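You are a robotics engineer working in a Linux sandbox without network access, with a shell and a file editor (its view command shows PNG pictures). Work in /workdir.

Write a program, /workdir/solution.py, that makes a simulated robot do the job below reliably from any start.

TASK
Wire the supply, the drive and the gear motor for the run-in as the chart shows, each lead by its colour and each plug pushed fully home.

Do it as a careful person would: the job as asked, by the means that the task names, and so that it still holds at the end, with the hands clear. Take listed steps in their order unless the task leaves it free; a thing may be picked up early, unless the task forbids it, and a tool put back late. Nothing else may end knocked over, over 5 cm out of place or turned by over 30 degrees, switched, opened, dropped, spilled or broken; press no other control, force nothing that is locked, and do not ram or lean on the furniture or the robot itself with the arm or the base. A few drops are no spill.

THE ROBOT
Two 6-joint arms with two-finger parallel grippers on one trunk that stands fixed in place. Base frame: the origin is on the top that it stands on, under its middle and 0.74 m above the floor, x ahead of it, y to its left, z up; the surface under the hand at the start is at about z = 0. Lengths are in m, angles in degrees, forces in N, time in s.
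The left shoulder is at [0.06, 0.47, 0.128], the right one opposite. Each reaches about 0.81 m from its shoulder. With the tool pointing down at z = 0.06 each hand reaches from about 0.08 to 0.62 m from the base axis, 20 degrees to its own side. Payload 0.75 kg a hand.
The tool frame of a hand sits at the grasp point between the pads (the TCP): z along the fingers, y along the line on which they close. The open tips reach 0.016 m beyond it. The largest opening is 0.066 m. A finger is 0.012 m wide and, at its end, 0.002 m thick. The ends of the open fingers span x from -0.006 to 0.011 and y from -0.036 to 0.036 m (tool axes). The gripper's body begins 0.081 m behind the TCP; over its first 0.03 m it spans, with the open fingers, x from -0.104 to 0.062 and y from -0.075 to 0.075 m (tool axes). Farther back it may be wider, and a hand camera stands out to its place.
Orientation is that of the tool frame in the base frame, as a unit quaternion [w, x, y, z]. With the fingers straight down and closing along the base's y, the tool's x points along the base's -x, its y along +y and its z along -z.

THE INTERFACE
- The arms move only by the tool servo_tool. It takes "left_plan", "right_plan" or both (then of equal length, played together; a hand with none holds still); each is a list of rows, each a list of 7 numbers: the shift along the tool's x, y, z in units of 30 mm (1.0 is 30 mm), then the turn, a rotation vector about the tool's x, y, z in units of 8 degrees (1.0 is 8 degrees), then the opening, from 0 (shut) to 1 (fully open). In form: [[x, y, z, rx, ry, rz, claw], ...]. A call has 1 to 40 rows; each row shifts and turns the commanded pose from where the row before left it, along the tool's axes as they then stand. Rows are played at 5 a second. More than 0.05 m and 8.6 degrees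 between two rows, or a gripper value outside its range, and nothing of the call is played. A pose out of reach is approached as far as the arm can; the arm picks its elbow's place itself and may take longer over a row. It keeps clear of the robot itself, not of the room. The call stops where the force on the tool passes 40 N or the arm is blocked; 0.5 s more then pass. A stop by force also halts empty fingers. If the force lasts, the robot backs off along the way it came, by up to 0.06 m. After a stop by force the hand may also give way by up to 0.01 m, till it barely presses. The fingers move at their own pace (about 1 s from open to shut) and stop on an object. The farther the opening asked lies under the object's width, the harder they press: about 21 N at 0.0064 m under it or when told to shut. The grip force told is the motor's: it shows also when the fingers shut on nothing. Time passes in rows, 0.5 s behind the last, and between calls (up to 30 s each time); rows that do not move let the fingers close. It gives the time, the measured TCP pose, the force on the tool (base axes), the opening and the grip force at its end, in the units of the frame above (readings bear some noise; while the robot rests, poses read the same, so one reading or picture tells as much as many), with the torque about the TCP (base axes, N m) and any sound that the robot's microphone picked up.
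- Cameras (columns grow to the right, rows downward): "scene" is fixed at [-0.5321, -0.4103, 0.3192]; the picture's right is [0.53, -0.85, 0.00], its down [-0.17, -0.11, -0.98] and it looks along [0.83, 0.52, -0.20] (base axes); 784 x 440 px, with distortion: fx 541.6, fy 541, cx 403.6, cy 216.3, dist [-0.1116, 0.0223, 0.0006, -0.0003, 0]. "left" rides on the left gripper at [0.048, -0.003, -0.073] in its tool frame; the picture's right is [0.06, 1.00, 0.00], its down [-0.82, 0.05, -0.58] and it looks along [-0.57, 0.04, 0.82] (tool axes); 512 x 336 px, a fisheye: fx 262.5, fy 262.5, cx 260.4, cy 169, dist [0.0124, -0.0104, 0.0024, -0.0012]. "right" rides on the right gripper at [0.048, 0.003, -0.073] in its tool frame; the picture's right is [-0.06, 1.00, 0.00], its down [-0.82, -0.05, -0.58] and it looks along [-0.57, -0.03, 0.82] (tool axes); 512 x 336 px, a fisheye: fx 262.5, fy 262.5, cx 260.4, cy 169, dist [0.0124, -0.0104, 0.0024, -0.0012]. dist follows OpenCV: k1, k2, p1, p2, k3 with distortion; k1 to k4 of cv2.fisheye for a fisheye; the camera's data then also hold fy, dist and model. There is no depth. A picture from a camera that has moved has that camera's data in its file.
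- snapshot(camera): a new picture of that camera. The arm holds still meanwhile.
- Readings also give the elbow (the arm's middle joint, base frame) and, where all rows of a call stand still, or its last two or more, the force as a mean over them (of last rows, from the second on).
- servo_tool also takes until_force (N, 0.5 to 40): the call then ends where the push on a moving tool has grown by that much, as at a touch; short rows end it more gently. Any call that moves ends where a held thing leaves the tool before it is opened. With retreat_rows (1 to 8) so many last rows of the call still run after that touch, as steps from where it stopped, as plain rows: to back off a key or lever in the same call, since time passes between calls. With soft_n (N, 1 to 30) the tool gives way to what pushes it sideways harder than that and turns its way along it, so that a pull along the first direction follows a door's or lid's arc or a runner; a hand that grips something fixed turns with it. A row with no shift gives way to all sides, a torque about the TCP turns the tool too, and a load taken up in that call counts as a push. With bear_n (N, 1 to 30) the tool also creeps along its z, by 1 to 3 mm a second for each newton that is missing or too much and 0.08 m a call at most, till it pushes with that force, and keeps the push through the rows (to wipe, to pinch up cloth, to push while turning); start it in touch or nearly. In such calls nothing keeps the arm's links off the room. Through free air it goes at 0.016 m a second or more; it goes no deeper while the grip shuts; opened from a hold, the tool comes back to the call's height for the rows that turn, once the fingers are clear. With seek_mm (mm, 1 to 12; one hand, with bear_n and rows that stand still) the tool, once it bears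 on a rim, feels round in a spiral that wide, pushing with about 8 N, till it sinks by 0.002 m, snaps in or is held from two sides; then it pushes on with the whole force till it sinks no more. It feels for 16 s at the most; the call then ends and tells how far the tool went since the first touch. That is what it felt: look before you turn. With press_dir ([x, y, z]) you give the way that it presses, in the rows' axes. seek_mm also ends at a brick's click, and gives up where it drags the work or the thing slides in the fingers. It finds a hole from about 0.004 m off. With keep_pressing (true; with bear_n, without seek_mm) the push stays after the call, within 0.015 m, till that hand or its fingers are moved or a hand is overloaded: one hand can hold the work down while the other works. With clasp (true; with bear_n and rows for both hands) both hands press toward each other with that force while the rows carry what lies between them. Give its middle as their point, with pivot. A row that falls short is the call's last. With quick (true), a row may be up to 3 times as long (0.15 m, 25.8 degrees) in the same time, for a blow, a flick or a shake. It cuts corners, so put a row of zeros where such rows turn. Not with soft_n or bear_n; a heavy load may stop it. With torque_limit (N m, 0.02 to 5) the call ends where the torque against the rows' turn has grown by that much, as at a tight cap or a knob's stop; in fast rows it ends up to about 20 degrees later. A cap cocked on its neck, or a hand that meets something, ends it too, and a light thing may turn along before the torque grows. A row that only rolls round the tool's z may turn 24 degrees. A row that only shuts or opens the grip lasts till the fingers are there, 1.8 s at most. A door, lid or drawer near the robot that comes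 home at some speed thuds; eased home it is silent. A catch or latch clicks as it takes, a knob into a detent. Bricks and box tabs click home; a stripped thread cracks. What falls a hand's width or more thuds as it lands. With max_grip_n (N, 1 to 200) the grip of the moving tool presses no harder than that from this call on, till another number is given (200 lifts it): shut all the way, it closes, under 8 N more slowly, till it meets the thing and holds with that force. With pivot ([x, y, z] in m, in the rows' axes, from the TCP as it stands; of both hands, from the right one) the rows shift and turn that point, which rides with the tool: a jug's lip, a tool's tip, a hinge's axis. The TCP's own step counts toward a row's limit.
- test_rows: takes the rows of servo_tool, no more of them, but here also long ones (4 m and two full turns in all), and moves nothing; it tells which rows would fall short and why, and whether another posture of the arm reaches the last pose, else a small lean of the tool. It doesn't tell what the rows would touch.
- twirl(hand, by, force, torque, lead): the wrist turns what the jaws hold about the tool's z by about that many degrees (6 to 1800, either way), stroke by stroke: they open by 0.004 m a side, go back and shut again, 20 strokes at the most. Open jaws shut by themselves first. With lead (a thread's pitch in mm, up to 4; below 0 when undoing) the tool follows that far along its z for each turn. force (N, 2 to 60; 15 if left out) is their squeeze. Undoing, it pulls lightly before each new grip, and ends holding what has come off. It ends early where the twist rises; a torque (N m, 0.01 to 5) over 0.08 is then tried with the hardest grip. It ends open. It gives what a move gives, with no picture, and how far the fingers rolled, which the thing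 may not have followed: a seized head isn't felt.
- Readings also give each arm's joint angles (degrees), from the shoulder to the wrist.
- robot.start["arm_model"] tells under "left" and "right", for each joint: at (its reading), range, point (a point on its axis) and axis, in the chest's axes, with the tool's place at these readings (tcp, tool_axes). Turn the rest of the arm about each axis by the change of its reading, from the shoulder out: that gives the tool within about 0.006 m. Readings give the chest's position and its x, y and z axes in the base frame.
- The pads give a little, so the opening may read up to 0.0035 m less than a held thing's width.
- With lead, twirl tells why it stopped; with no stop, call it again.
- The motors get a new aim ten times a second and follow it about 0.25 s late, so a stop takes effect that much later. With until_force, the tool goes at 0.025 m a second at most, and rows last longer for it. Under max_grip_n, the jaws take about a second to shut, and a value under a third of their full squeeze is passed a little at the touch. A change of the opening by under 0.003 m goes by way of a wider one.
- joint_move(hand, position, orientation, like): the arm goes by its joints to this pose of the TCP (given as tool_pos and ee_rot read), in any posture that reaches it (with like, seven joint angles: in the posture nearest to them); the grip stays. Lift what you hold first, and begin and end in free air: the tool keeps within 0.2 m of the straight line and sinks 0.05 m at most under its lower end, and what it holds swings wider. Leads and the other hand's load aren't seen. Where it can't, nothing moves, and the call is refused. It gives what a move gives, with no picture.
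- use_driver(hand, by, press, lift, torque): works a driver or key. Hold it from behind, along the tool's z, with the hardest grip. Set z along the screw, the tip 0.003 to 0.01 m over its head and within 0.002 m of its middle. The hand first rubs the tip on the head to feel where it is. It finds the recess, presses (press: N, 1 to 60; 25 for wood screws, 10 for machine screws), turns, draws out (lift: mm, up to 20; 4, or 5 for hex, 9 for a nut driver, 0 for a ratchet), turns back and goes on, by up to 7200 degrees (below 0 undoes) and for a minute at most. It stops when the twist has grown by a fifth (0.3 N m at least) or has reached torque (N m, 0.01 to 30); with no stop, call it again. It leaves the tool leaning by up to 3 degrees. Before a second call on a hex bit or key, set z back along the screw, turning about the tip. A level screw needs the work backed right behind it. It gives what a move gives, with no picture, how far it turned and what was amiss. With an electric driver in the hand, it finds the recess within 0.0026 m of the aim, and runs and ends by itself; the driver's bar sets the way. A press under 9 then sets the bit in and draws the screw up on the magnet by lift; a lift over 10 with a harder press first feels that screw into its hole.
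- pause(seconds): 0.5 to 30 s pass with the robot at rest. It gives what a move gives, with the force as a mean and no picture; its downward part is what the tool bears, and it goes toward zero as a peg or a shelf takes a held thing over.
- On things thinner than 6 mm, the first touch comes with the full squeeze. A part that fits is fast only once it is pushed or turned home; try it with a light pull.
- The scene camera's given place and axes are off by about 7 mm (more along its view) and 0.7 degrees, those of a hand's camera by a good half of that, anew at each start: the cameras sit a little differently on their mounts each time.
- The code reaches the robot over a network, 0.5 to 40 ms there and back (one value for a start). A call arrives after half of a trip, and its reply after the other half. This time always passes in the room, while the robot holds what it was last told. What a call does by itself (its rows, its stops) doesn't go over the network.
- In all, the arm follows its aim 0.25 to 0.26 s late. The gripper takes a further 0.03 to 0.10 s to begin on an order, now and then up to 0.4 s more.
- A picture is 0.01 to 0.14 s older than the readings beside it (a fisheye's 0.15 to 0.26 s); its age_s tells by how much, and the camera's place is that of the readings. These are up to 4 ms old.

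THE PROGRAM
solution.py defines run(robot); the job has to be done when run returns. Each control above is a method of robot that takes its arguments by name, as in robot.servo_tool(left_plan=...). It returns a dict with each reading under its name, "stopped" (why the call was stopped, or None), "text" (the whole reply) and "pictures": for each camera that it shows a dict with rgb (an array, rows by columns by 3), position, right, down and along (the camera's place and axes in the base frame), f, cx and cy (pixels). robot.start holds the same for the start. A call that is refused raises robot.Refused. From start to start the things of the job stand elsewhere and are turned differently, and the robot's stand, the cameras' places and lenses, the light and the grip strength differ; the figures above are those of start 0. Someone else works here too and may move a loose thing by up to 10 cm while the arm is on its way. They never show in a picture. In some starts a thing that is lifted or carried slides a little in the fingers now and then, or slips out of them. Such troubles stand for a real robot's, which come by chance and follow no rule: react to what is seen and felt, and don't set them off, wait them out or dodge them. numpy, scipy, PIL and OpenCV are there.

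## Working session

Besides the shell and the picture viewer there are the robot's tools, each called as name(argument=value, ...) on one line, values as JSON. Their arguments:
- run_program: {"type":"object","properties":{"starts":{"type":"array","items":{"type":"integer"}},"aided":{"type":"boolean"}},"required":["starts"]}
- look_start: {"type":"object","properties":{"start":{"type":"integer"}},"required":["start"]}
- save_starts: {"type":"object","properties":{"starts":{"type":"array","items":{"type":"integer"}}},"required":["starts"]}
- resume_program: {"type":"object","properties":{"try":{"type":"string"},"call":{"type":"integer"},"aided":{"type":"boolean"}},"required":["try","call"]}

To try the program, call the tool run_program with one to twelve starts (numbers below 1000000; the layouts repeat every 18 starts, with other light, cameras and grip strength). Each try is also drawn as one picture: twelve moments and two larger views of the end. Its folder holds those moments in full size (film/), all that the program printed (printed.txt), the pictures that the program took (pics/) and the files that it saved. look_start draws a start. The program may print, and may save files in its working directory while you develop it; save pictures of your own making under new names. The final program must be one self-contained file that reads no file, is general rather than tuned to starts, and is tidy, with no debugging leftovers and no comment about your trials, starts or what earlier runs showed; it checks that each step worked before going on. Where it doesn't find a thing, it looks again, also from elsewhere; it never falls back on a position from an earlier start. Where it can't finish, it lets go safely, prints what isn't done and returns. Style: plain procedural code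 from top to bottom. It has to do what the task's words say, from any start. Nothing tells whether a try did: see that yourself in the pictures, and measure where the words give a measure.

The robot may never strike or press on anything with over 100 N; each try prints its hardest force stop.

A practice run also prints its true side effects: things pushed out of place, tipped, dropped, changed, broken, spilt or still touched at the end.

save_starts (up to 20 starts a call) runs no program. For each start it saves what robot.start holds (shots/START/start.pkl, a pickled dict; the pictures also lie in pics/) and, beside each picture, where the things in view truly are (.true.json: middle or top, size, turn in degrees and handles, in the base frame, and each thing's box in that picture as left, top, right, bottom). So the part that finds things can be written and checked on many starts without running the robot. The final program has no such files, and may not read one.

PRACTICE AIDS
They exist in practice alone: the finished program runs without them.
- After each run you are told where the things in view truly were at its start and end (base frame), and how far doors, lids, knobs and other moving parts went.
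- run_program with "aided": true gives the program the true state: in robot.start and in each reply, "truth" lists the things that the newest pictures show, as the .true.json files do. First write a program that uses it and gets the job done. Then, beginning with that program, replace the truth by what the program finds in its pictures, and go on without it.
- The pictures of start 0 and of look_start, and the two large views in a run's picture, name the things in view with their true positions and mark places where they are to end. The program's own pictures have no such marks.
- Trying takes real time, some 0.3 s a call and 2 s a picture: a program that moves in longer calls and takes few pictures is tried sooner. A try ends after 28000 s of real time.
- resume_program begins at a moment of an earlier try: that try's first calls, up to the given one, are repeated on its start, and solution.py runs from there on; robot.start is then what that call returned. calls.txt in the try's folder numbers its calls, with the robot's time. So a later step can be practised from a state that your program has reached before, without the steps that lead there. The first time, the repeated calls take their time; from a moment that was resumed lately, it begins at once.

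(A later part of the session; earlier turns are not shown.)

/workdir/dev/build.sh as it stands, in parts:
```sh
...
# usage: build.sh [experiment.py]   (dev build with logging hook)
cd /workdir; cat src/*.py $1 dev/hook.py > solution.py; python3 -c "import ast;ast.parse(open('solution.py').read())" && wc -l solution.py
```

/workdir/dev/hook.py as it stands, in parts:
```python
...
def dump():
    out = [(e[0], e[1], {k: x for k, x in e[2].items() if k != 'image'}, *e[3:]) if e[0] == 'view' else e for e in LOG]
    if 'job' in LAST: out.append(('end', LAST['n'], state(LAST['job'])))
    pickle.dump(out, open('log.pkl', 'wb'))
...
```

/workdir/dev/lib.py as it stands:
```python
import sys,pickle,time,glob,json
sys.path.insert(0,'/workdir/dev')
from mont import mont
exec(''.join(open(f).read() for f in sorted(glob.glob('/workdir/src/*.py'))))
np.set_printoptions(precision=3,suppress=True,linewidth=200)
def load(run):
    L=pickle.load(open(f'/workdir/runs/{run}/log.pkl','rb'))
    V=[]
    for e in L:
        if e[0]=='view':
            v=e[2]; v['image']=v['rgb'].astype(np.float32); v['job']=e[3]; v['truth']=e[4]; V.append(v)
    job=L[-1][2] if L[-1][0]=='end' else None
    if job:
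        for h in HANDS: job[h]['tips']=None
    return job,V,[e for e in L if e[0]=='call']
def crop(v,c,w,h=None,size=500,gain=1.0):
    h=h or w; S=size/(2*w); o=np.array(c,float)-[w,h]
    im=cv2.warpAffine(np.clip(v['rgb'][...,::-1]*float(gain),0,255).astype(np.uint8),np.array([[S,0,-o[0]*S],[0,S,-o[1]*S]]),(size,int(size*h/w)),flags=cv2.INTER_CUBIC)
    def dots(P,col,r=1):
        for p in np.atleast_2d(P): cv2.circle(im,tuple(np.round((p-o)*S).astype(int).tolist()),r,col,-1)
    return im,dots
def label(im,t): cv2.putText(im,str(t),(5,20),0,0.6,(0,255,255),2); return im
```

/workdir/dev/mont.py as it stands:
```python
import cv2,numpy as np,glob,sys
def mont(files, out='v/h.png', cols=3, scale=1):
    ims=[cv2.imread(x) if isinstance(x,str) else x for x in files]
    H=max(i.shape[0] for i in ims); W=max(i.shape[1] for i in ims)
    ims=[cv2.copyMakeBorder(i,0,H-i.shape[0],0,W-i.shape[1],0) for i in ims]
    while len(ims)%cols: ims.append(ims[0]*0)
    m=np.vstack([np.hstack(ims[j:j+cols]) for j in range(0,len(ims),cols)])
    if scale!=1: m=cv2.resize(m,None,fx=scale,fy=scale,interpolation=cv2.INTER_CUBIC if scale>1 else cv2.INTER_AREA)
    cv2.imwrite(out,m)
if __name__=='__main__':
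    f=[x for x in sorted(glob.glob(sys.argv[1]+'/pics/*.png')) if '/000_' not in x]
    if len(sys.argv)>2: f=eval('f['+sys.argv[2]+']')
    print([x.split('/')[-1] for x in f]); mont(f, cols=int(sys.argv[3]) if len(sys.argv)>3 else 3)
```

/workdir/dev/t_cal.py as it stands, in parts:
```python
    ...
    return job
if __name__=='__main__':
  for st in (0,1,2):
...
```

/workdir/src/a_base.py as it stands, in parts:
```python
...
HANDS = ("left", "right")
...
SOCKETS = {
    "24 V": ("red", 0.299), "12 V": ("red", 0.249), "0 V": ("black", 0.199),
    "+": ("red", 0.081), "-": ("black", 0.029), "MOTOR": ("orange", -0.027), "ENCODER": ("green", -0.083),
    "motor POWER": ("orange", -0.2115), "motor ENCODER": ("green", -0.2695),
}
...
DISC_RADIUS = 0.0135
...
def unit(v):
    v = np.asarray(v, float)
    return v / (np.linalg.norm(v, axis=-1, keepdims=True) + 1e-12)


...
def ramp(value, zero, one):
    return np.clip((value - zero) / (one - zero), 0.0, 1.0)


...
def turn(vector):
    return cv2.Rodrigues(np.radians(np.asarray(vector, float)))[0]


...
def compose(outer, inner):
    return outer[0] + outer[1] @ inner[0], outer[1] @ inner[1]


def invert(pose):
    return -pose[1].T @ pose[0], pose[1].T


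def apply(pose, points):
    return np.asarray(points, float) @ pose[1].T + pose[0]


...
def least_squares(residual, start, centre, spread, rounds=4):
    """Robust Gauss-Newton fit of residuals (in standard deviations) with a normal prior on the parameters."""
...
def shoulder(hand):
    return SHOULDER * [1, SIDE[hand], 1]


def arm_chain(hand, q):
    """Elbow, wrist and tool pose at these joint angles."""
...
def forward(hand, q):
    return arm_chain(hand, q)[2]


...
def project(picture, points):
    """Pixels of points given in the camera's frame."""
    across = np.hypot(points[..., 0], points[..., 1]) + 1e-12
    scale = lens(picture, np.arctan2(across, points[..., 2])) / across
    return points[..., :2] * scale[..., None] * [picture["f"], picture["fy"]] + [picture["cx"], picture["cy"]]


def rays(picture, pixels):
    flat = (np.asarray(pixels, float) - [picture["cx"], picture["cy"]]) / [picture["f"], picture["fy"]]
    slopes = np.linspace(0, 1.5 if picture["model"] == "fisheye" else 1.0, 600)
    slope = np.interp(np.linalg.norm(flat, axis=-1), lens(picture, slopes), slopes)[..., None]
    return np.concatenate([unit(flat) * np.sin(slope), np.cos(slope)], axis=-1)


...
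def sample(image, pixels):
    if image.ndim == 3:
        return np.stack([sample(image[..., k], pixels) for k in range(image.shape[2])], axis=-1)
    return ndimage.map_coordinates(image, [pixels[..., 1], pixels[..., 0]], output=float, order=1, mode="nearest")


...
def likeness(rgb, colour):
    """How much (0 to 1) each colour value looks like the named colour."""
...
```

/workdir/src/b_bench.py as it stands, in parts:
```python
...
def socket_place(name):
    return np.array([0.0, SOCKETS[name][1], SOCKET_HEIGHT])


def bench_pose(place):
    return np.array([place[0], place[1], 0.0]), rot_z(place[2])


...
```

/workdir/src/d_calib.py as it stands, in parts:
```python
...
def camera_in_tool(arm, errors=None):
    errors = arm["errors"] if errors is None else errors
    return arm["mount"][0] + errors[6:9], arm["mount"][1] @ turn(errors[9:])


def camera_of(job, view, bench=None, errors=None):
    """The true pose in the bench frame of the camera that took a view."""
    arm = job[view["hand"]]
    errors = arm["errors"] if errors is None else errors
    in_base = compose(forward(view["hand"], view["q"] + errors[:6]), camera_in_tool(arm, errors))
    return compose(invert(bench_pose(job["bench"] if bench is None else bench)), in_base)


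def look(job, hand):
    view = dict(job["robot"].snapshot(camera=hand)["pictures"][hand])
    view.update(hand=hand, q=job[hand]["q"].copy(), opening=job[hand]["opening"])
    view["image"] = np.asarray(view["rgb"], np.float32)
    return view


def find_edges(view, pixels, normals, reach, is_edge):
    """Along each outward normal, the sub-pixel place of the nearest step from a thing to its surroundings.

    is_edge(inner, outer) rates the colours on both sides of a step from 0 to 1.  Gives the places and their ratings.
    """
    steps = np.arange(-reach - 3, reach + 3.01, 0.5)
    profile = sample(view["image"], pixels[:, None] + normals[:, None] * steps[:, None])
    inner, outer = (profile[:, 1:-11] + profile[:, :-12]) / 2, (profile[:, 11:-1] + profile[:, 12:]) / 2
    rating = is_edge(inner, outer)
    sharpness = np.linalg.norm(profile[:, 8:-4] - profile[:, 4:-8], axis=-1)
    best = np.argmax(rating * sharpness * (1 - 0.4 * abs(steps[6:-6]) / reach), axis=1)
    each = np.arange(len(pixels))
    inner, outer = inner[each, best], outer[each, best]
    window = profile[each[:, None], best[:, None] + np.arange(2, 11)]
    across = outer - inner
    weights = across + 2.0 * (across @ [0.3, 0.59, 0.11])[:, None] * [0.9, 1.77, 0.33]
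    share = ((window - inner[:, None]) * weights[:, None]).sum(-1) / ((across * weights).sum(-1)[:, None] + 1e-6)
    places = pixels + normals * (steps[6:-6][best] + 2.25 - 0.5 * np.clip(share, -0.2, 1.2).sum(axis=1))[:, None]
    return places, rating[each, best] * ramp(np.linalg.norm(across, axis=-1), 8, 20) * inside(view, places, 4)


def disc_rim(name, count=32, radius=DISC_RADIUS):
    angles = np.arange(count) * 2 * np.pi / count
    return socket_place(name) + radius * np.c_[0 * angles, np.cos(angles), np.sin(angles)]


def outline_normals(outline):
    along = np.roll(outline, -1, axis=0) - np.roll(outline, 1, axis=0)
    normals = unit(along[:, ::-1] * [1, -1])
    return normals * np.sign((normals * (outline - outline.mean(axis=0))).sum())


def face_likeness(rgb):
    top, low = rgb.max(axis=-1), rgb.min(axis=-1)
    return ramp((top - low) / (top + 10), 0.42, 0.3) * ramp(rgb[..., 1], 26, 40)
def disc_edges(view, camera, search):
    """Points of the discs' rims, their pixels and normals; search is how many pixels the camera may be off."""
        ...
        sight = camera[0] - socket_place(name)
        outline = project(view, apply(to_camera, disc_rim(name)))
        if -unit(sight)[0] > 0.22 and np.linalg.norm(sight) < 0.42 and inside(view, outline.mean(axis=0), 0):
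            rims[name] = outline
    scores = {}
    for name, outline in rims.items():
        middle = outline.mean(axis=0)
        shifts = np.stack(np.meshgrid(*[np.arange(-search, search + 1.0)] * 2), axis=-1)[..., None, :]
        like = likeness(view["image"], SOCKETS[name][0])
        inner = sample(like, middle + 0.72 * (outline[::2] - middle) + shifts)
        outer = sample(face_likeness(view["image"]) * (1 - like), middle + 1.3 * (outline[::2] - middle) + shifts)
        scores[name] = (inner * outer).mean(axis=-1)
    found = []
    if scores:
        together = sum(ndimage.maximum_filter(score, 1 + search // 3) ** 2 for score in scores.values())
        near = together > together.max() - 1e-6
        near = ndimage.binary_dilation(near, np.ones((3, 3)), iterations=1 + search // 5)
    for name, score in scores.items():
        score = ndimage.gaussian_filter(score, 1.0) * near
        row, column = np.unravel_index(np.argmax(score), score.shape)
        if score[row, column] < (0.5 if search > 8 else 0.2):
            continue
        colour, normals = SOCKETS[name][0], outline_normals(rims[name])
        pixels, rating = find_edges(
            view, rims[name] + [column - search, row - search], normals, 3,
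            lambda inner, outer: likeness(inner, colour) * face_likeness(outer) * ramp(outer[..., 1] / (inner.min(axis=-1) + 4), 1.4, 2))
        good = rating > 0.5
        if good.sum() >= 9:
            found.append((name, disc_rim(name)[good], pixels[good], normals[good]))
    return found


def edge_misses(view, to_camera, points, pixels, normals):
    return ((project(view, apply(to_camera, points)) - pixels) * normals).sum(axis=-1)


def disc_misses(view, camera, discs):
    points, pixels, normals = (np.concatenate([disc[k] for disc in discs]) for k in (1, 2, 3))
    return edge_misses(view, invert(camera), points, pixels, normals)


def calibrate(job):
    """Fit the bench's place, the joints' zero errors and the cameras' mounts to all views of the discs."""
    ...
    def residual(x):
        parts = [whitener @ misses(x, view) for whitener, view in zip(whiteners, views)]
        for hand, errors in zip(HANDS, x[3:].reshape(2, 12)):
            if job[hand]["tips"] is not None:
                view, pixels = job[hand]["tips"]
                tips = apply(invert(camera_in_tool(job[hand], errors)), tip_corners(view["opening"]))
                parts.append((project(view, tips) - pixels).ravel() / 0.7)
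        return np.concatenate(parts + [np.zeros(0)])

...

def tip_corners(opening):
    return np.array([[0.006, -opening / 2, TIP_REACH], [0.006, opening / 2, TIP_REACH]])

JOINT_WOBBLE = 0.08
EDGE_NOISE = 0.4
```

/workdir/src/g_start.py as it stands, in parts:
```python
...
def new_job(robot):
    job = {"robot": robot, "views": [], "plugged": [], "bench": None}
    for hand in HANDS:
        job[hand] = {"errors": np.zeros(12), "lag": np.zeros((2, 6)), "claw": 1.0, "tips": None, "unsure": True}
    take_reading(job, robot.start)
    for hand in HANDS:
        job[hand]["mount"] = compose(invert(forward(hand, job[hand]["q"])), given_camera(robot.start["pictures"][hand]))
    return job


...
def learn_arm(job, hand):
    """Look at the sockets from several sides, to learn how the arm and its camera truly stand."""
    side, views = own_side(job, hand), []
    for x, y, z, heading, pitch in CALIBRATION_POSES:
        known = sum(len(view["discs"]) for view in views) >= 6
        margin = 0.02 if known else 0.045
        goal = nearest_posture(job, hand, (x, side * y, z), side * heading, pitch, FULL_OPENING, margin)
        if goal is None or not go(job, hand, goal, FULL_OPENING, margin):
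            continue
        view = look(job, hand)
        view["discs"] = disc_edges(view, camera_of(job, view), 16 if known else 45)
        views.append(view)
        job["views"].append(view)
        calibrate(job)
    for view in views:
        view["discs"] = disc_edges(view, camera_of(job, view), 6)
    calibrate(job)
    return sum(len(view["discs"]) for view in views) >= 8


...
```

View /workdir/v/h.png

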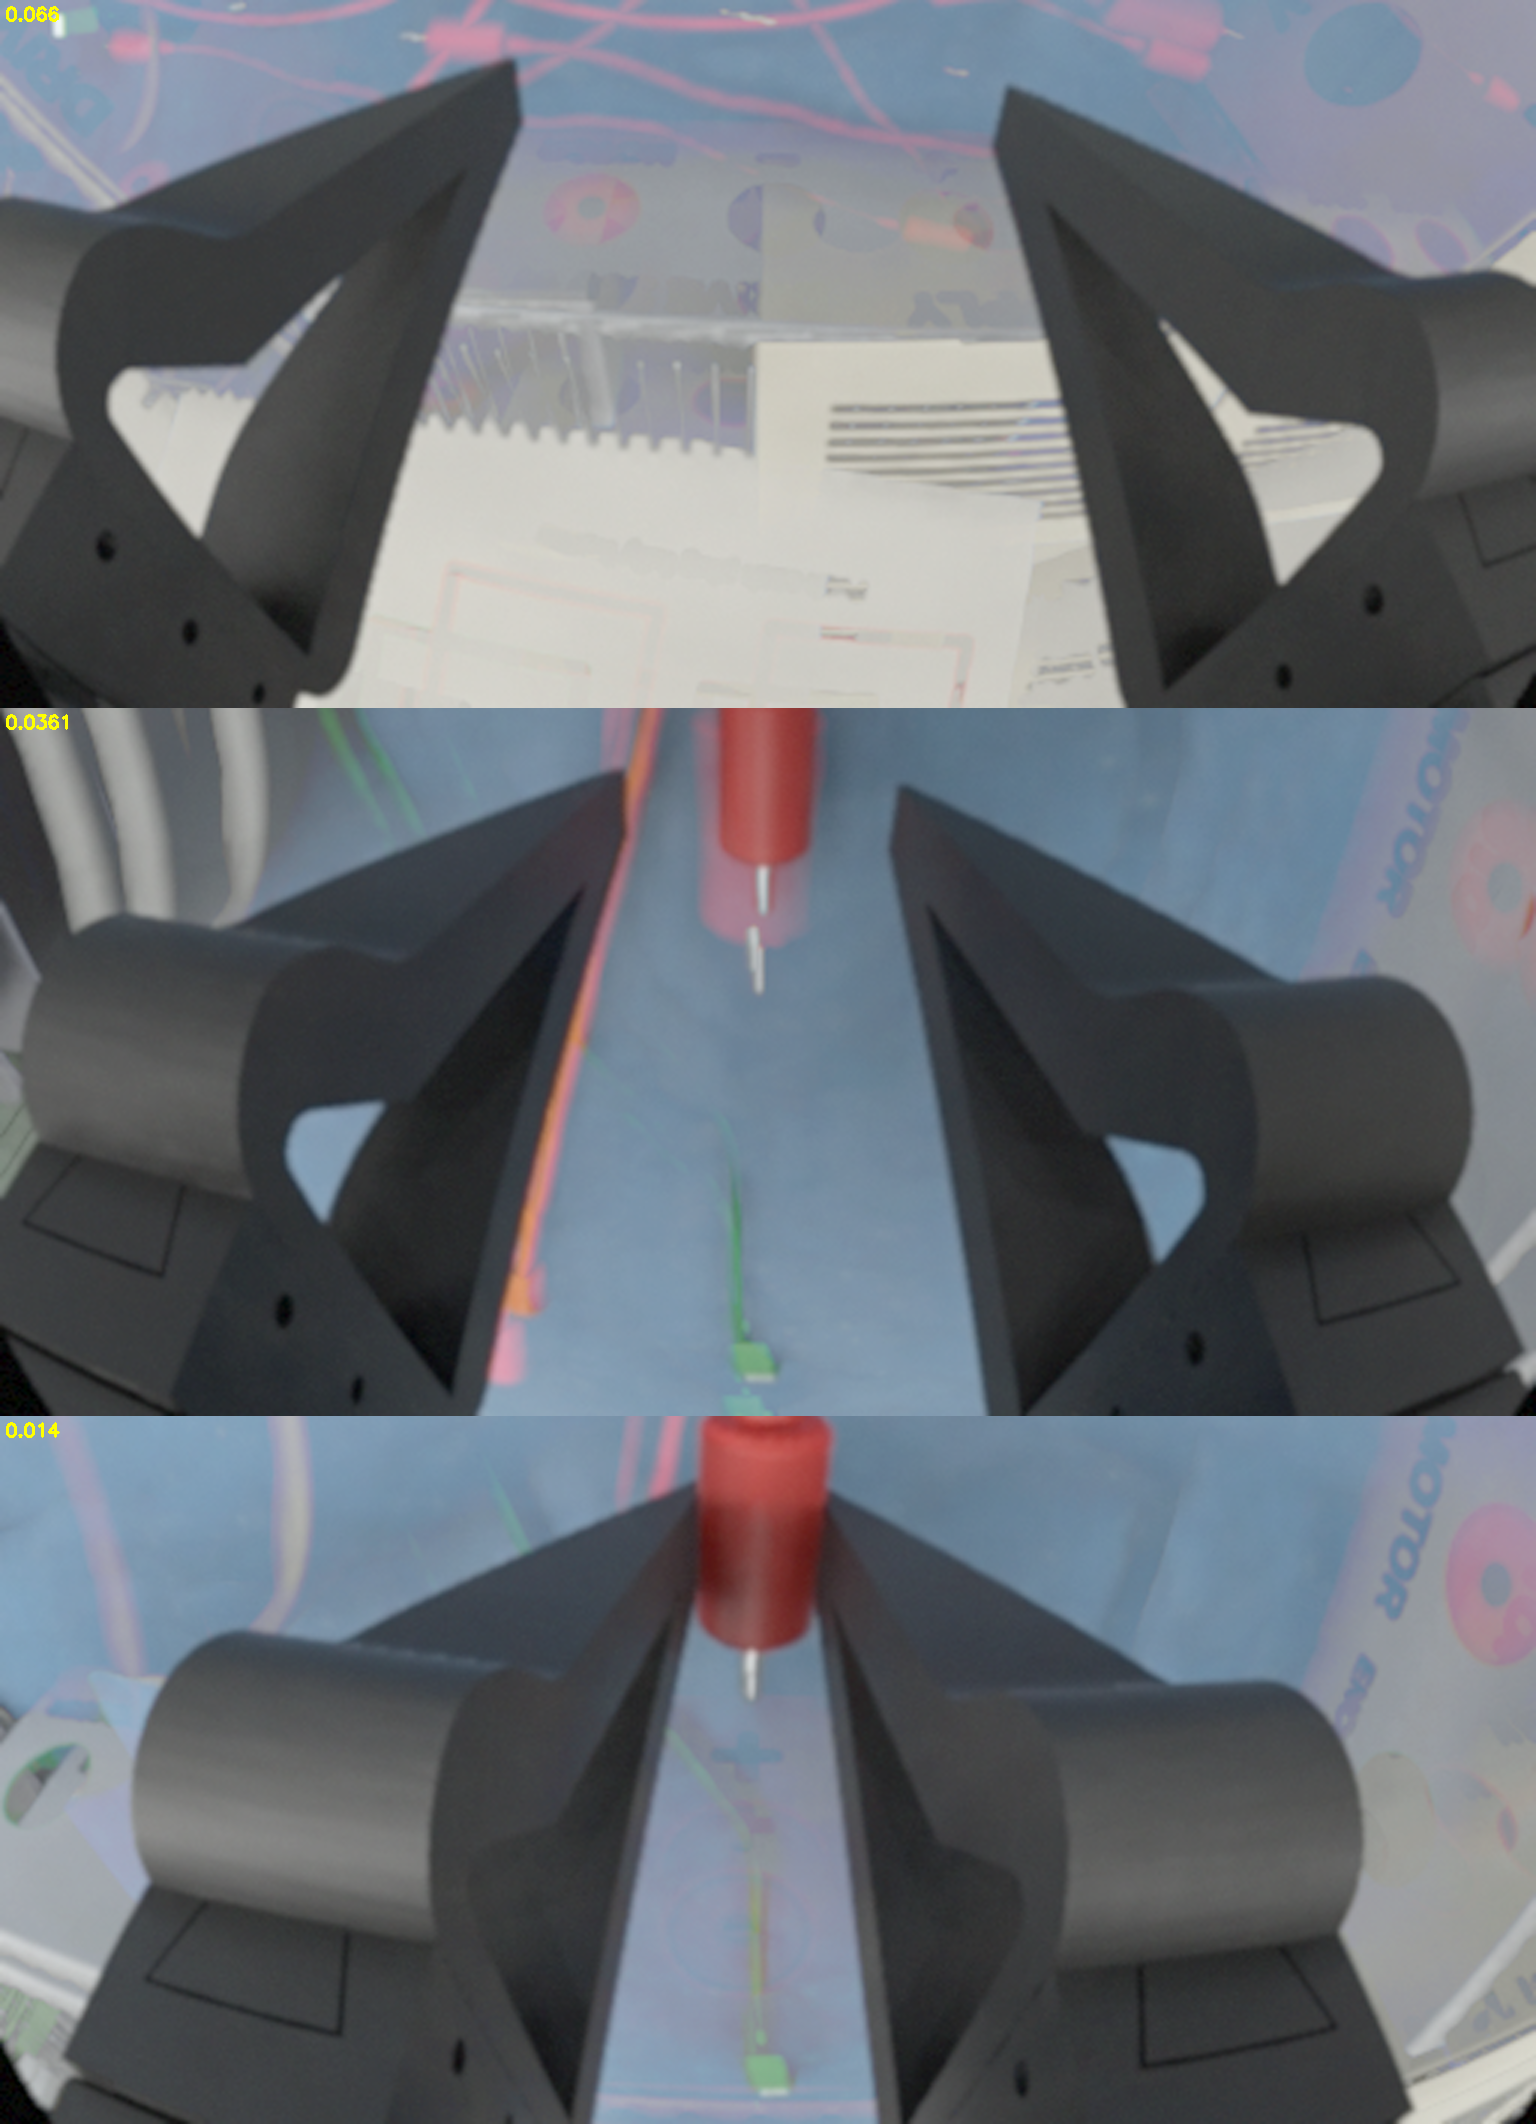

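```bash
cd /workdir; cat > /tmp/b.py <<'E'
import sys; sys.path.insert(0,'/workdir/dev')
from lib import *
job,V,C=load('009_start0'); v=V[0]; cam=camera_in_tool(job['left']); print(job['left']['mount'][0],cam[0])
O=[0.066,0.0361,0.014]
P={'A':[(0,514,59,1008,86),(1,626,768,901,784)],'B':[(0,522,122,993,147),(1,627,838,890,848)],'h':[(0,106,545,1373,599),(1,284,1310,1194,1348),(2,459,2056,1022,2078)],
'D':[(0,105,210,1395,275),(1,215,928,1288,982),(2,338,1642,1170,1683)],'E':[(1,115,913,1380,975),(2,235,1631,1270,1681)],'F':[(1,22,1070,1472,1115),(2,132,1790,1363,1840)],'G':[(1,38,1143,1450,1200),(2,151,1884,1340,1935)],'H':[(1,-60,1290,1523,1355),(2,67,2058,1412,2105)]}
for n,L in P.items():
    def f(x):
        r=[]
        for k,a,b,c,d in L:
            for s,px in ((-1,(a,b)),(1,(c,d))):
                if px[0]<0: continue
                p=np.array([x[0],x[3]+s*(O[k]/2+x[1]),x[2]]); r+=list(project(v,apply(invert(cam),p))-((np.array([px[0],px[1]-708*k])+.5)/3-.5+[0,100]))
        return np.array(r)
    x=least_squares(f,np.zeros(4),np.zeros(4),np.full(4,0.05),12); print(n,x*1000,np.abs(f(x)).max().round(1))
E
python3 /tmp/b.py
```

```text
[ 0.049 -0.003 -0.074] [ 0.052  0.001 -0.083]
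A [ 9.853 -0.199  9.471  1.007] 0.5
B [-0.414 -0.02  10.353  0.875] 0.9
h [ 12.496   7.956 -67.175   1.213] 0.7
D [ 19.388  24.102 -41.101   1.004] 2.9
E [ 26.467  25.445 -49.488   0.737] 1.3
F [ 24.202  27.27  -61.267   1.12 ] 6.4
G [ 19.131  27.142 -64.157   1.265] 1.3
H [  50.215 -811.491 -232.908  957.221] 637.3
```

```bash
cd /workdir; cat >> /tmp/b.py <<'E'
for k,a,b,c,d in ((0,356,650,1120,690),(1,487,1380,985,1400),(2,598,2100,873,2100),(0,445,330,1045,340),(1,560,1100,935,1110)):
    for s,px in ((-1,(a,b)),(1,(c,d))):
        r=cam[1]@rays(v,(np.array([px[0],px[1]-708*k])+.5)/3-.5+[0,100]); t=(0.001+s*O[k]/2-cam[0][1])/r[1]; print(k,(cam[0]+t*r+[-.0047,0,.006])*1000)
for k,s,px in ((2,-1,(67,2058)),(2,1,(1412,2105)),(1,1,(1523,1355))):
    r=cam[1]@rays(v,(np.array([px[0],px[1]-708*k])+.5)/3-.5+[0,100]); t=(0.001+s*(O[k]/2+.027)-cam[0][1])/r[1]; print('H',(cam[0]+t*r+[-.0047,0,.006])*1000)
mx=np.max([w['rgb'] for w in V if w['hand']=='left'],0).max(-1); yy,xx=np.nonzero(mx[:100]<12); print(np.degrees(np.arccos(rays(v,np.c_[xx,yy])[:,2])).min())
for s in (3,5):
  job,V,C=load(f'009_start{s}')
  for h in HANDS:
    W=[w for w in V if w['hand']==h]; mx=np.max([w['rgb'] for w in W],0).max(-1); yy,xx=np.nonzero(mx[:100]<12); print(np.degrees(np.arccos(rays(W[0],np.c_[xx,yy])[:,2])).min(),W[0]['f'],W[0]['cx'],W[0]['cy'])
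E
python3 /tmp/b.py | tail -18
```

```text
0 [-16.8   -32.    -54.421]
0 [-16.111  34.    -55.451]
1 [ -8.614 -17.05  -56.934]
1 [ -7.902  19.05  -57.108]
2 [  7.134  -6.    -62.366]
2 [  8.209   8.    -62.094]
0 [-10.716 -32.    -19.339]
0 [-10.816  34.    -16.242]
1 [ -9.854 -17.05  -27.331]
1 [ -8.474  19.05  -27.571]
H [ 13.992 -33.    -70.054]
H [ 14.83   35.    -69.807]
H [ 14.45   46.05  -70.152]
64.67625813399823
64.36710698894868 262.5 260.4 169.0
64.48399936851463 262.5 260.4 169.0
64.48399936851463 262.5 260.4 169.0
64.53063562238395 262.5 260.4 169.0
```

```bash
cd /workdir; python3 - <<'E'
import re
s=open('src/d_calib.py').read()
s=s.replace('''    view["image"] = np.asarray(view["rgb"], np.float32)
    return view
''','''    view["image"] = np.asarray(view["rgb"], np.float32)
    view["open"] = finger_distance(job, view)
    return view


def finger_outlines(opening, corners=None):
    """The outlines of both fingers as their camera sees them, in the tool's frame."""
    outline = FINGER_OUTLINE[:corners] + [0, opening / 2, 0]
    points = np.concatenate([np.linspace(a, b, 4, endpoint=False) + (b - a) / 8 for a, b in zip(outline, outline[1:])])
    return np.array([points, points * [1, -1, 1]])


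def finger_distance(job, view):
    """For each pixel, how far it lies from the fingers and the dark corners of the picture."""
    arm = job[view["hand"]]
    rows, columns = np.indices(view["rgb"].shape[:2])
    clear = (np.hypot(columns - view["cx"], rows - view["cy"]) < 1.11 * view["f"]).astype(np.uint8)
    for outline in project(view, apply(invert(camera_in_tool(arm)), finger_outlines(view["opening"]))):
        cv2.fillPoly(clear, [np.round(outline).astype(np.int32)], 0)
    return cv2.distanceTransform(clear, cv2.DIST_L2, 3) - (0 if arm["fingers"] else 14)


def finger_edges(job, views):
    """Points on the outline of the open fingers, from the brightest value of each pixel in these views."""
    view = dict(views[-1], image=np.max([view["image"] for view in views], axis=0))
    points = finger_outlines(view["opening"], 4)
    pixels = project(view, apply(invert(camera_in_tool(job[view["hand"]])), points))
    normals = unit(np.gradient(pixels, axis=1)[..., ::-1] * [1, -1]) * [[[1]], [[-1]]]
    edges = []
    for finger, outline, outward in zip(points, pixels, normals):
        shifts = np.stack(np.meshgrid(*[np.arange(-30, 31.0)] * 2), axis=-1).reshape(-1, 1, 2)
        bright = ramp(view["image"].max(axis=-1), 45, 80)
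        step = (sample(bright, outline + shifts + 3 * outward) - sample(bright, outline + shifts - 3 * outward)).sum(axis=1)
        found, rating = find_edges(view, outline + shifts[np.argmax(step)], outward, 5,
                                   lambda inner, outer: ramp(outer.max(axis=-1) / (inner.max(axis=-1) + 1), 1.3, 1.6))
        edges.append((finger[rating > 0.5], found[rating > 0.5], outward[rating > 0.5]))
    return [view] + [np.concatenate(pair) for pair in zip(*edges)]
''')
s=s.replace('''        like = likeness(view["image"], SOCKETS[name][0])
''','''        like = likeness(view["image"], SOCKETS[name][0]) * (view["open"] > 1)
''')
s=s.replace('''        good = rating > 0.5
        if good.sum() >= 9:''','''        good = (rating > 0.5) & (sample(view["open"], pixels) > 4)
        if good.sum() >= 9:''')
s=s.replace('''            if job[hand]["tips"] is not None:
                view, pixels = job[hand]["tips"]
                tips = apply(invert(camera_in_tool(job[hand], errors)), tip_corners(view["opening"]))
                parts.append((project(view, tips) - pixels).ravel() / 0.7)
''','''            if job[hand]["fingers"]:
                view, *edges = job[hand]["fingers"]
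                parts.append(edge_misses(view, invert(camera_in_tool(job[hand], errors)), *edges) / 0.7)
''')
s=s[:s.index('def tip_corners')]+'''JOINT_WOBBLE = 0.08
EDGE_NOISE = 0.4
FINGER_OUTLINE = np.array([[-0.0215, 0.0045, -0.035], [-0.0051, 0.0, 0.016], [0.0051, 0.0, 0.016], [0.0147, 0.0241, -0.035],
                           [0.0218, 0.0254, -0.0435], [0.024, 0.027, -0.054], [0.0144, 0.0275, -0.059], [0.014, 0.028, -0.085],
                           [-0.037, 0.009, -0.085], [-0.0215, 0.0045, -0.035]])
'''
open('src/d_calib.py','w').write(s)
s=open('src/g_start.py').read()
s=s.replace('"tips": None','"fingers": None')
s=s.replace('''        calibrate(job)
    for view in views:
        view["discs"] =''','''        if len(views) > 2:
            job[hand]["fingers"] = finger_edges(job, views)
        calibrate(job)
    for view in views:
        view["open"] = finger_distance(job, view)
        view["discs"] =''')
open('src/g_start.py','w').write(s)
for f in ('dev/hook.py','dev/lib.py'):
    s=open(f).read().replace("'tips'","'fingers'").replace("if k != 'image'","if k not in ('image', 'open')"); open(f,'w').write(s)
E
cat >> dev/lib.py <<'E'
def recal(job,V):
    """redo the start-up calibration on logged views"""
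    job['bench']=job['rough bench'].copy(); job['views']=[]
    for h in HANDS: job[h]['errors']=np.zeros(12); job[h]['fingers']=None
    for h in HANDS:
        vs=[]
        for v in V:
            if v['hand']!=h: continue
            known=sum(len(w['discs']) for w in vs)>=6
            v['open']=finger_distance(job,v); v['discs']=disc_edges(v,camera_of(job,v),16 if known else 45); vs.append(v); job['views'].append(v)
            if 2<len(vs)<9: job[h]['fingers']=finger_edges(job,vs)
            if len(vs)<9: calibrate(job)
        for v in vs: v['open']=finger_distance(job,v); v['discs']=disc_edges(v,camera_of(job,v),6)
        calibrate(job)
def wobbled(job,v,s=0.3):
    if not v['discs']: return np.zeros(6)
    return least_squares(lambda w: disc_misses(v,camera_of(job,dict(v,q=v['q']+w)),v['discs'])/0.4,np.zeros(6),np.zeros(6),np.full(6,s))
E
cat > /tmp/b.py <<'E'
import sys; sys.path.insert(0,'/workdir/dev')
from lib import *
ims=[]
for name in ('009_start0','009_start3','009_start5',0,1,2):
    if isinstance(name,str): job,V,C=load(name)
    else:
        job=pickle.load(open(f'dev/job5_{name}.pkl','rb')); V=job['views']
    recal(job,V); pickle.dump(job,open(f'dev/cal_{name}.pkl','wb'))
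    print(name,job['bench'])
    for h in HANDS:
        v,*E=job[h]['fingers']; m=edge_misses(v,invert(camera_in_tool(job[h])),*E)
        vs=[w for w in V if w['hand']==h and w['discs']]
        print((job[h]['errors']*np.r_[[1]*6,[1000]*3,1,1,1]).round(1),len(m),m.std().round(2),'discs',np.median([disc_misses(w,camera_of(job,w),w['discs']).std() for w in vs]).round(2),np.max([disc_misses(w,camera_of(job,dict(w,q=w['q']+wobbled(job,w))),w['discs']).std() for w in vs]).round(2))
        if len(ims)<4:
            im,d=crop({'rgb':v['image']},(256,200),256,136,size=1000,gain=1.3); d(E[1],(0,255,255),2); d(project(v,apply(invert(camera_in_tool(job[h])),finger_outlines(v['opening']))).reshape(-1,2),(0,0,255),2); ims.append(im)
mont(ims,cols=2)
E
python3 /tmp/b.py
```

```text
009_start0 [ 0.232 -0.007  0.321]
[-0.1 -0.2 -0.5  1.2  1.3 -1.9  0.3  3.  -5.8 -0.1  0.3 -0. ] 24 0.78 discs 1.48 0.2
[-0.5 -0.9  0.1  3.9 -0.2  1.5 -0.   5.5  2.   0.2  0.1  0.1] 24 0.86 discs 1.22 0.36
009_start3 [ 0.23  -0.062 -0.639]
[ 0.  -0.3  0.2  2.2  0.  -0.4 -8.4 -0.1  1.6  0.  -0.  -0. ] 24 0.72 discs 0.66 0.21
[ 0.2 -0.1 -0.  -1.8  2.9  4.9 -0.2  1.4 -1.7 -0.1 -0.3  0.3] 24 0.7 discs 1.01 0.14
009_start5 [ 0.236 -0.056  0.171]
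[ 0.6 -0.  -0.1 -1.5  0.4  0.1 -1.9  3.4  3.7 -0.8 -0.3 -0.2] 24 0.71 discs 0.53 0.21
[-0.8 -0.7  0.2  3.8 -0.3 -1.8 -2.5 -0.1 -2.4 -0.2  0.2  0.2] 24 0.71 discs 0.55 0.15
0 [ 0.232 -0.007  0.224]
[-0.1  0.  -0.4  1.1  1.  -2.   1.4  3.6 -7.8  0.   0.1 -0. ] 24 2.18 discs 1.14 0.17
[-0.6 -0.4 -0.1  4.1 -0.2  1.6  0.9  5.  -0.2  0.3  0.3  0. ] 24 2.06 discs 1.22 0.25
1 [ 0.236 -0.058  0.058]
[ 0.1 -0.4  0.4 -0.1 -0.4 -3.8 -3.6 -0.2 -2.7 -0.1 -0.2  0.3] 24 1.73 discs 0.78 0.21
[-0.6  0.4 -0.3  1.5  0.8  2.3 -5.7  2.6  4.4 -0.1  0.3  0. ] 24 1.42 discs 0.72 0.22
2 [ 0.232 -0.061 -0.843]
[ 0.4 -0.2  0.3  2.3 -1.4 -3.6  1.8  4.5  0.4 -0.1 -0.4  0.1] 24 2.41 discs 0.83 0.22
[-1.6 -0.6  0.5  2.8  3.3  5.6 -5.2  0.1 -6.5  0.1  0.4 -0.4] 24 1.19 discs 1.0 0.24
```

View /workdir/v/h.png

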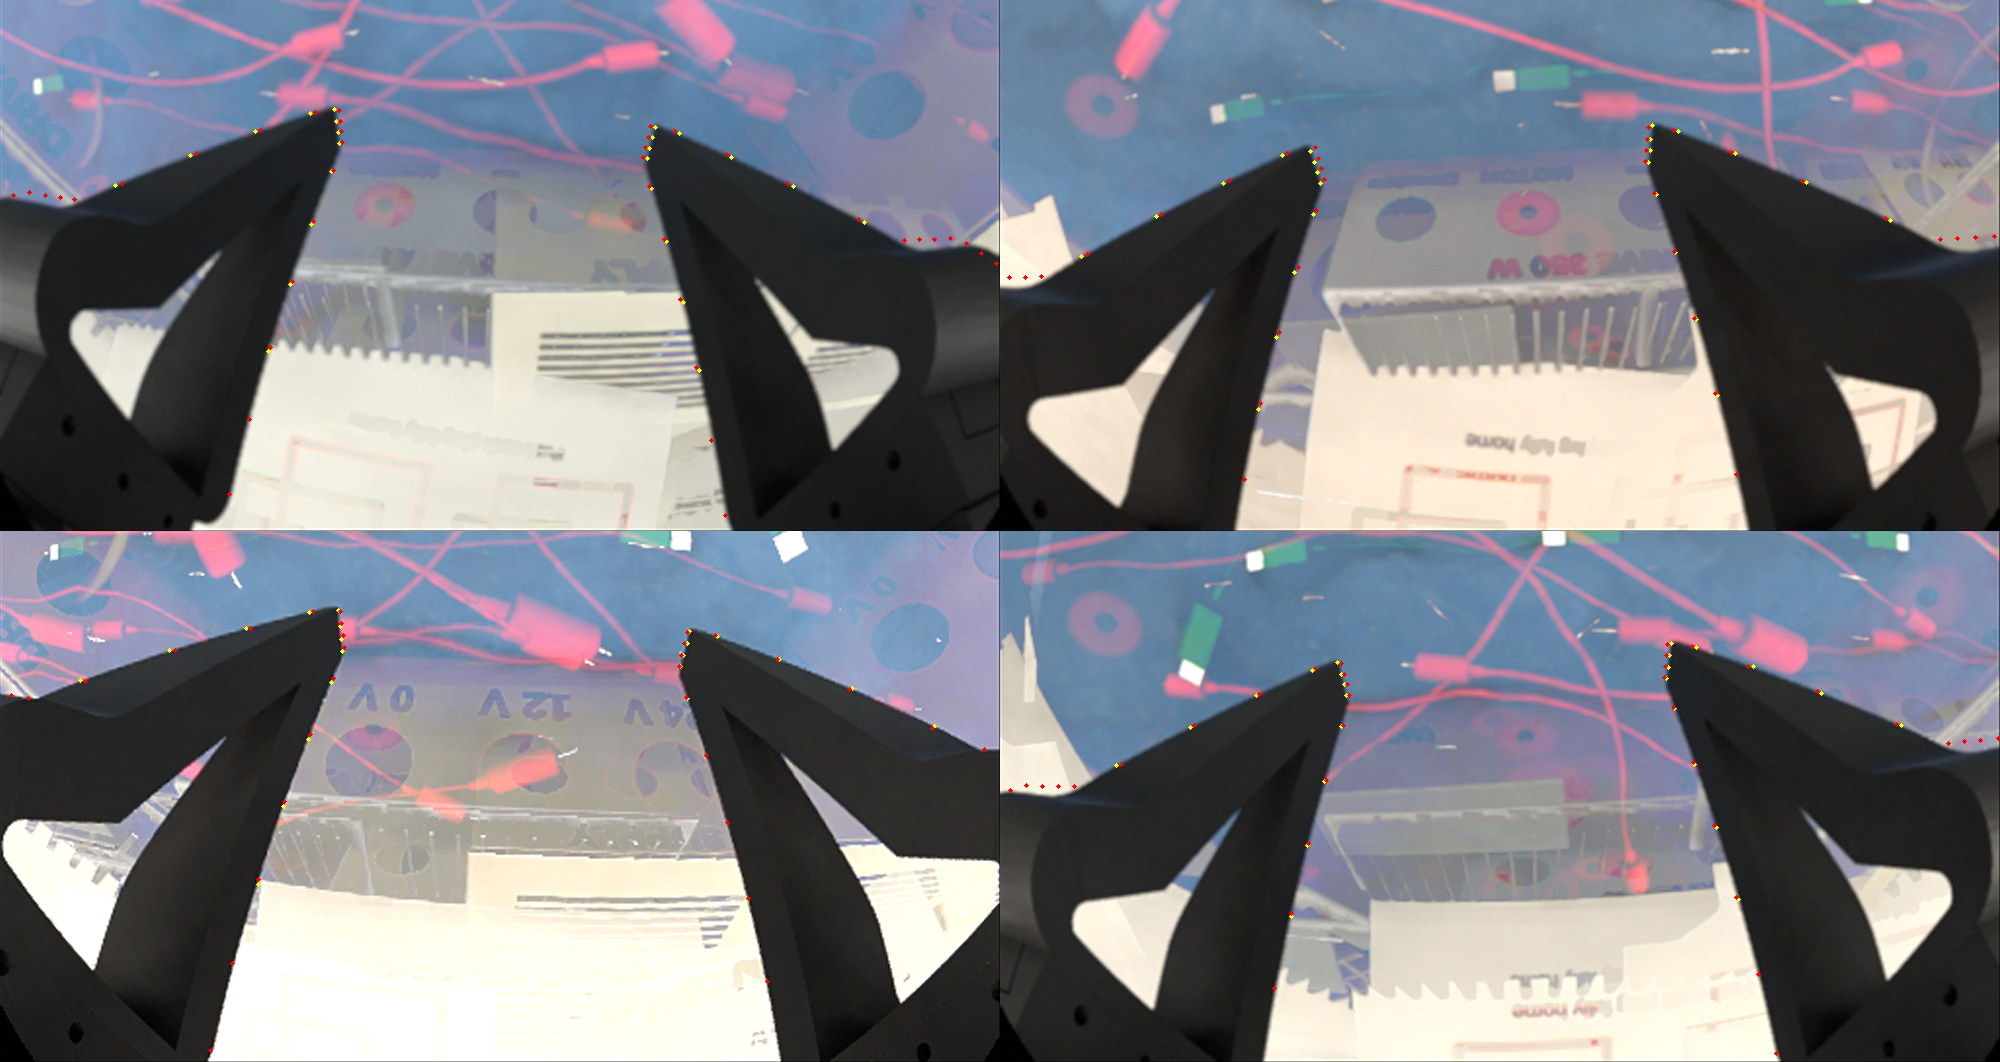

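```bash
cd /workdir; cat > dev/joint.py <<'E'
import sys; sys.path.insert(0,'/workdir/dev')
from lib import *
NAMES=list(SOCKETS)
SH={'sock':(9,0.001),'h':(1,0.002),'r':(1,0.0003),'fing':(12,0.004)}
EX={'gain':(6,0.01),'sag':(3,1.0),'lens':(3,1.0),'base':(3,0.003),'tilt':(2,0.3),'sin':(12,0.5),'lag':(6,0.3),'rot':(3,1.0)}
def model(job,x,sh,ex):
    out=[]
    for v in job['views']:
        if not v['discs']: continue
        i=HANDS.index(v['hand']); e=x[3:].reshape(2,12)[i].copy(); E={k:ex[k].reshape(2,-1)[i] for k in ex}; q=v['q']
        e[9:]+=E['rot']
        def cam(w=0):
            el,wr,p=arm_chain(v['hand'],q); s=shoulder(v['hand']); d=unit((wr-s)[:2])
            dq=e[:6]+w+E['gain']*(q-[60,15,75,0,85,60])+E['sin'][:6]*np.sin(np.radians(q))+E['sin'][6:]*np.cos(np.radians(q))
            dq[1]+=E['sag'][0]*((wr-s)[:2]@d)/0.4; dq[2]+=E['sag'][1]*((wr-el)[:2]@d)/0.3; dq[4]+=E['sag'][2]*((p[0]-wr)[:2]@d)/0.2
            if 'job' in v: dq+=E['lag']*(v['job'][v['hand']]['aim']-q)
            c=compose(forward(v['hand'],q+dq),camera_in_tool(job[v['hand']],e)); T=turn([*E['tilt'],0]); c=(s+T@(c[0]-s)+E['base'],T@c[1])
            return compose(invert(bench_pose(x[:3])),c)
        w=dict(v,f=v['f']+E['lens'][0],fy=v['fy']+E['lens'][0],cx=v['cx']+E['lens'][1],cy=v['cy']+E['lens'][2])
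        P=np.concatenate([socket_place(d[0])+(d[1]-socket_place(d[0]))*(1+sh['r'][0]/DISC_RADIUS)+[0,sh['sock'][NAMES.index(d[0])],sh['h'][0]] for d in v['discs']])
        px,nr=(np.concatenate([d[k] for d in v['discs']]) for k in (2,3))
        m=edge_misses(w,invert(cam()),P,px,nr)
        if 'Wh' not in v:
            J=np.array([edge_misses(w,invert(cam(s)),P,px,nr)-m for s in np.eye(6)*0.04]); a,b=np.linalg.eigh(J.T@J+0.16*np.eye(len(m))); v['Wh']=(b/np.sqrt(a))@b.T
        out.append(v['Wh']@m)
    for i,h in enumerate(HANDS):
        v,P,px,nr=job[h]['fingers']; e=x[3:].reshape(2,12)[i].copy(); E={k:ex[k].reshape(2,-1)[i] for k in ex}; e[9:]+=E['rot']
        base=finger_outlines(v['opening'],4).reshape(-1,3); idx=[np.argmin(np.linalg.norm(base-p,axis=1)) for p in P]
        o=FINGER_OUTLINE[:4]+sh['fing'].reshape(4,3)+[0,v['opening']/2,0]
        pts=np.concatenate([np.linspace(a,b,4,endpoint=False)+(b-a)/8 for a,b in zip(o,o[1:])]); pts=np.vstack([pts,pts*[1,-1,1]])
        w=dict(v,f=v['f']+E['lens'][0],fy=v['fy']+E['lens'][0],cx=v['cx']+E['lens'][1],cy=v['cy']+E['lens'][2])
        out.append(edge_misses(w,invert(camera_in_tool(job[h],e)),pts[idx],px,nr)/0.4)
    return np.concatenate(out)
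sp=np.r_[0.015,0.015,1.0,np.tile(np.r_[0.8,0.8,0.8,2.0,2.0,3.0,[0.003]*3,[0.3]*3],2)]
def linearise(name):
    job=pickle.load(open(f'/workdir/dev/cal_{name}.pkl','rb')); x=np.r_[job['bench'],job['left']['errors'],job['right']['errors']]
    sh={k:np.zeros(n) for k,(n,s) in SH.items()}; ex={k:np.zeros(2*n) for k,(n,s) in EX.items()}
    r=model(job,x,sh,ex); J={}
    J['x']=np.array([(model(job,x+d*1e-2,sh,ex)-r)*100 for d in np.diag(sp)]).T
    r0=r-J['x']@((x-np.r_[job['rough bench'],np.zeros(24)])/sp)
    for k,(n,s) in SH.items(): J[k]=np.array([(model(job,x,dict(sh,**{k:d*s*1e-2}),ex)-r)*100 for d in np.eye(n)]).T
    for k,(n,s) in EX.items(): J[k]=np.array([(model(job,x,sh,dict(ex,**{k:d*s*1e-2}))-r)*100 for d in np.eye(2*n)]).T
    w=1/np.sqrt(1+(r/4)**2)
    return r0*w,{k:j*w[:,None] for k,j in J.items()}
if __name__=='__main__':
    D={n:linearise(n) for n in sys.argv[1:]}; pickle.dump(D,open('/workdir/dev/lin.pkl','wb'))
E
time python3 dev/joint.py 009_start0 009_start3 009_start5 0 1 2
cat > dev/joint2.py <<'E'
import sys; sys.path.insert(0,'/workdir/dev')
from joint import *
D=pickle.load(open('/workdir/dev/lin.pkl','rb'))
def solve(ex,shared=tuple(SH),show=False):
    A=np.eye(sum(SH[k][0] for k in shared)); b=np.zeros(len(A)); S={}
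    for n,(r,J) in D.items():
        L=np.hstack([J[k] for k in ('x',*ex)]); G=np.hstack([J[k] for k in shared]); H=np.linalg.inv(L.T@L+np.eye(L.shape[1]))
        A+=G.T@G-G.T@L@H@L.T@G; b+=G.T@r-G.T@L@H@L.T@r; S[n]=(L,G,H)
    g=-np.linalg.solve(A,b); out=[]
    for n,(r,J) in D.items():
        L,G,H=S[n]; rr=r+G@g; l=-H@L.T@rr; out.append(((rr+L@l)**2).sum()+l@l-np.linalg.slogdet(H)[1])
        if show:
            print(n,(l[3:27]*sp[3:]*np.tile(np.r_[[1]*6,[1000]*3,1,1,1],2)).round(1)); i=27
            for k in ex: print('    ',k,l[i:i+2*EX[k][0]]*EX[k][1]); i+=2*EX[k][0]
    print(ex,np.round(out),round(sum(out)+g@g))
    if show:
        i=0
        for k in shared: print(k,g[i:i+SH[k][0]]*SH[k][1]*1000); i+=SH[k][0]
if __name__=='__main__':
    solve((),show=True)
    for k in EX: solve((k,))
E
python3 dev/joint2.py
```

```text
009_start0 [-0.  -0.1 -0.5  0.3  1.2 -1.7  3.   3.1 -4.9  0.1  0.2 -0.  -0.7 -0.7 -0.1  3.4 -0.1  1.5  2.7  5.6  3.   0.3  0.1  0.2]
009_start3 [-0.1 -0.1 -0.   1.9  0.1 -0.5 -5.5 -0.1  1.8  0.2 -0.1 -0.   0.1  0.  -0.1 -2.2  2.9  5.   2.7  1.3 -1.1 -0.  -0.1  0.3]
009_start5 [ 0.6  0.1 -0.2 -1.9  0.4  0.1  0.9  3.5  4.1 -0.6 -0.3 -0.1 -1.  -0.5  0.1  3.6 -0.2 -1.7  0.5 -0.4 -2.  -0.1  0.3  0.2]
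0 [-0.2 -0.1 -0.5  0.6  1.2 -1.9  3.2  3.2 -4.9  0.   0.2 -0.  -0.7 -0.6 -0.2  3.6 -0.   1.5  2.8  5.4  2.8  0.3  0.2  0.2]
1 [ 0.1 -0.4  0.2 -0.2 -0.2 -3.7 -1.3  0.  -1.3 -0.1 -0.3  0.4 -0.6  0.3 -0.4  1.4  0.9  2.4 -3.2  2.6  6.  -0.1  0.2 -0. ]
2 [ 0.4 -0.2  0.   2.1 -1.1 -3.1  3.7  5.   2.7 -0.1 -0.8  0.5 -1.7 -0.7  0.5  2.6  3.3  5.8 -2.8 -0.2 -5.4  0.2  0.6 -0.5]
() [ 739.  474.  420. 1396. 1012. 1091.] 5136
sock [-0.319 -0.283 -0.238 -0.206 -0.129 -0.068  0.006  0.583  0.655]
h [-0.284]
r [-0.083]
fing [ 2.105  0.437  1.194  2.373  0.646  0.68   2.38   0.918  2.099  4.195 -1.124 -1.345]
('gain',) [ 715.  498.  451. 1411. 1036. 1002.] 5127
('sag',) [ 742.  487.  431. 1411. 1033. 1051.] 5159
('lens',) [ 738.  482.  430. 1394. 1015. 1085.] 5147
('base',) [ 726.  477.  424. 1387. 1007.  897.] 4922
('tilt',) [ 618.  448.  415. 1156.  945. 1040.] 4626
('sin',) [ 717.  498.  455. 1415. 1040. 1005.] 5143
('lag',) [ 748.  500.  454. 1400. 1009. 1088.] 5202
('rot',) [ 752.  487.  429. 1408. 1023. 1089.] 5192
real	0m18.301s
user	0m19.366s
sys	0m0.547s
```

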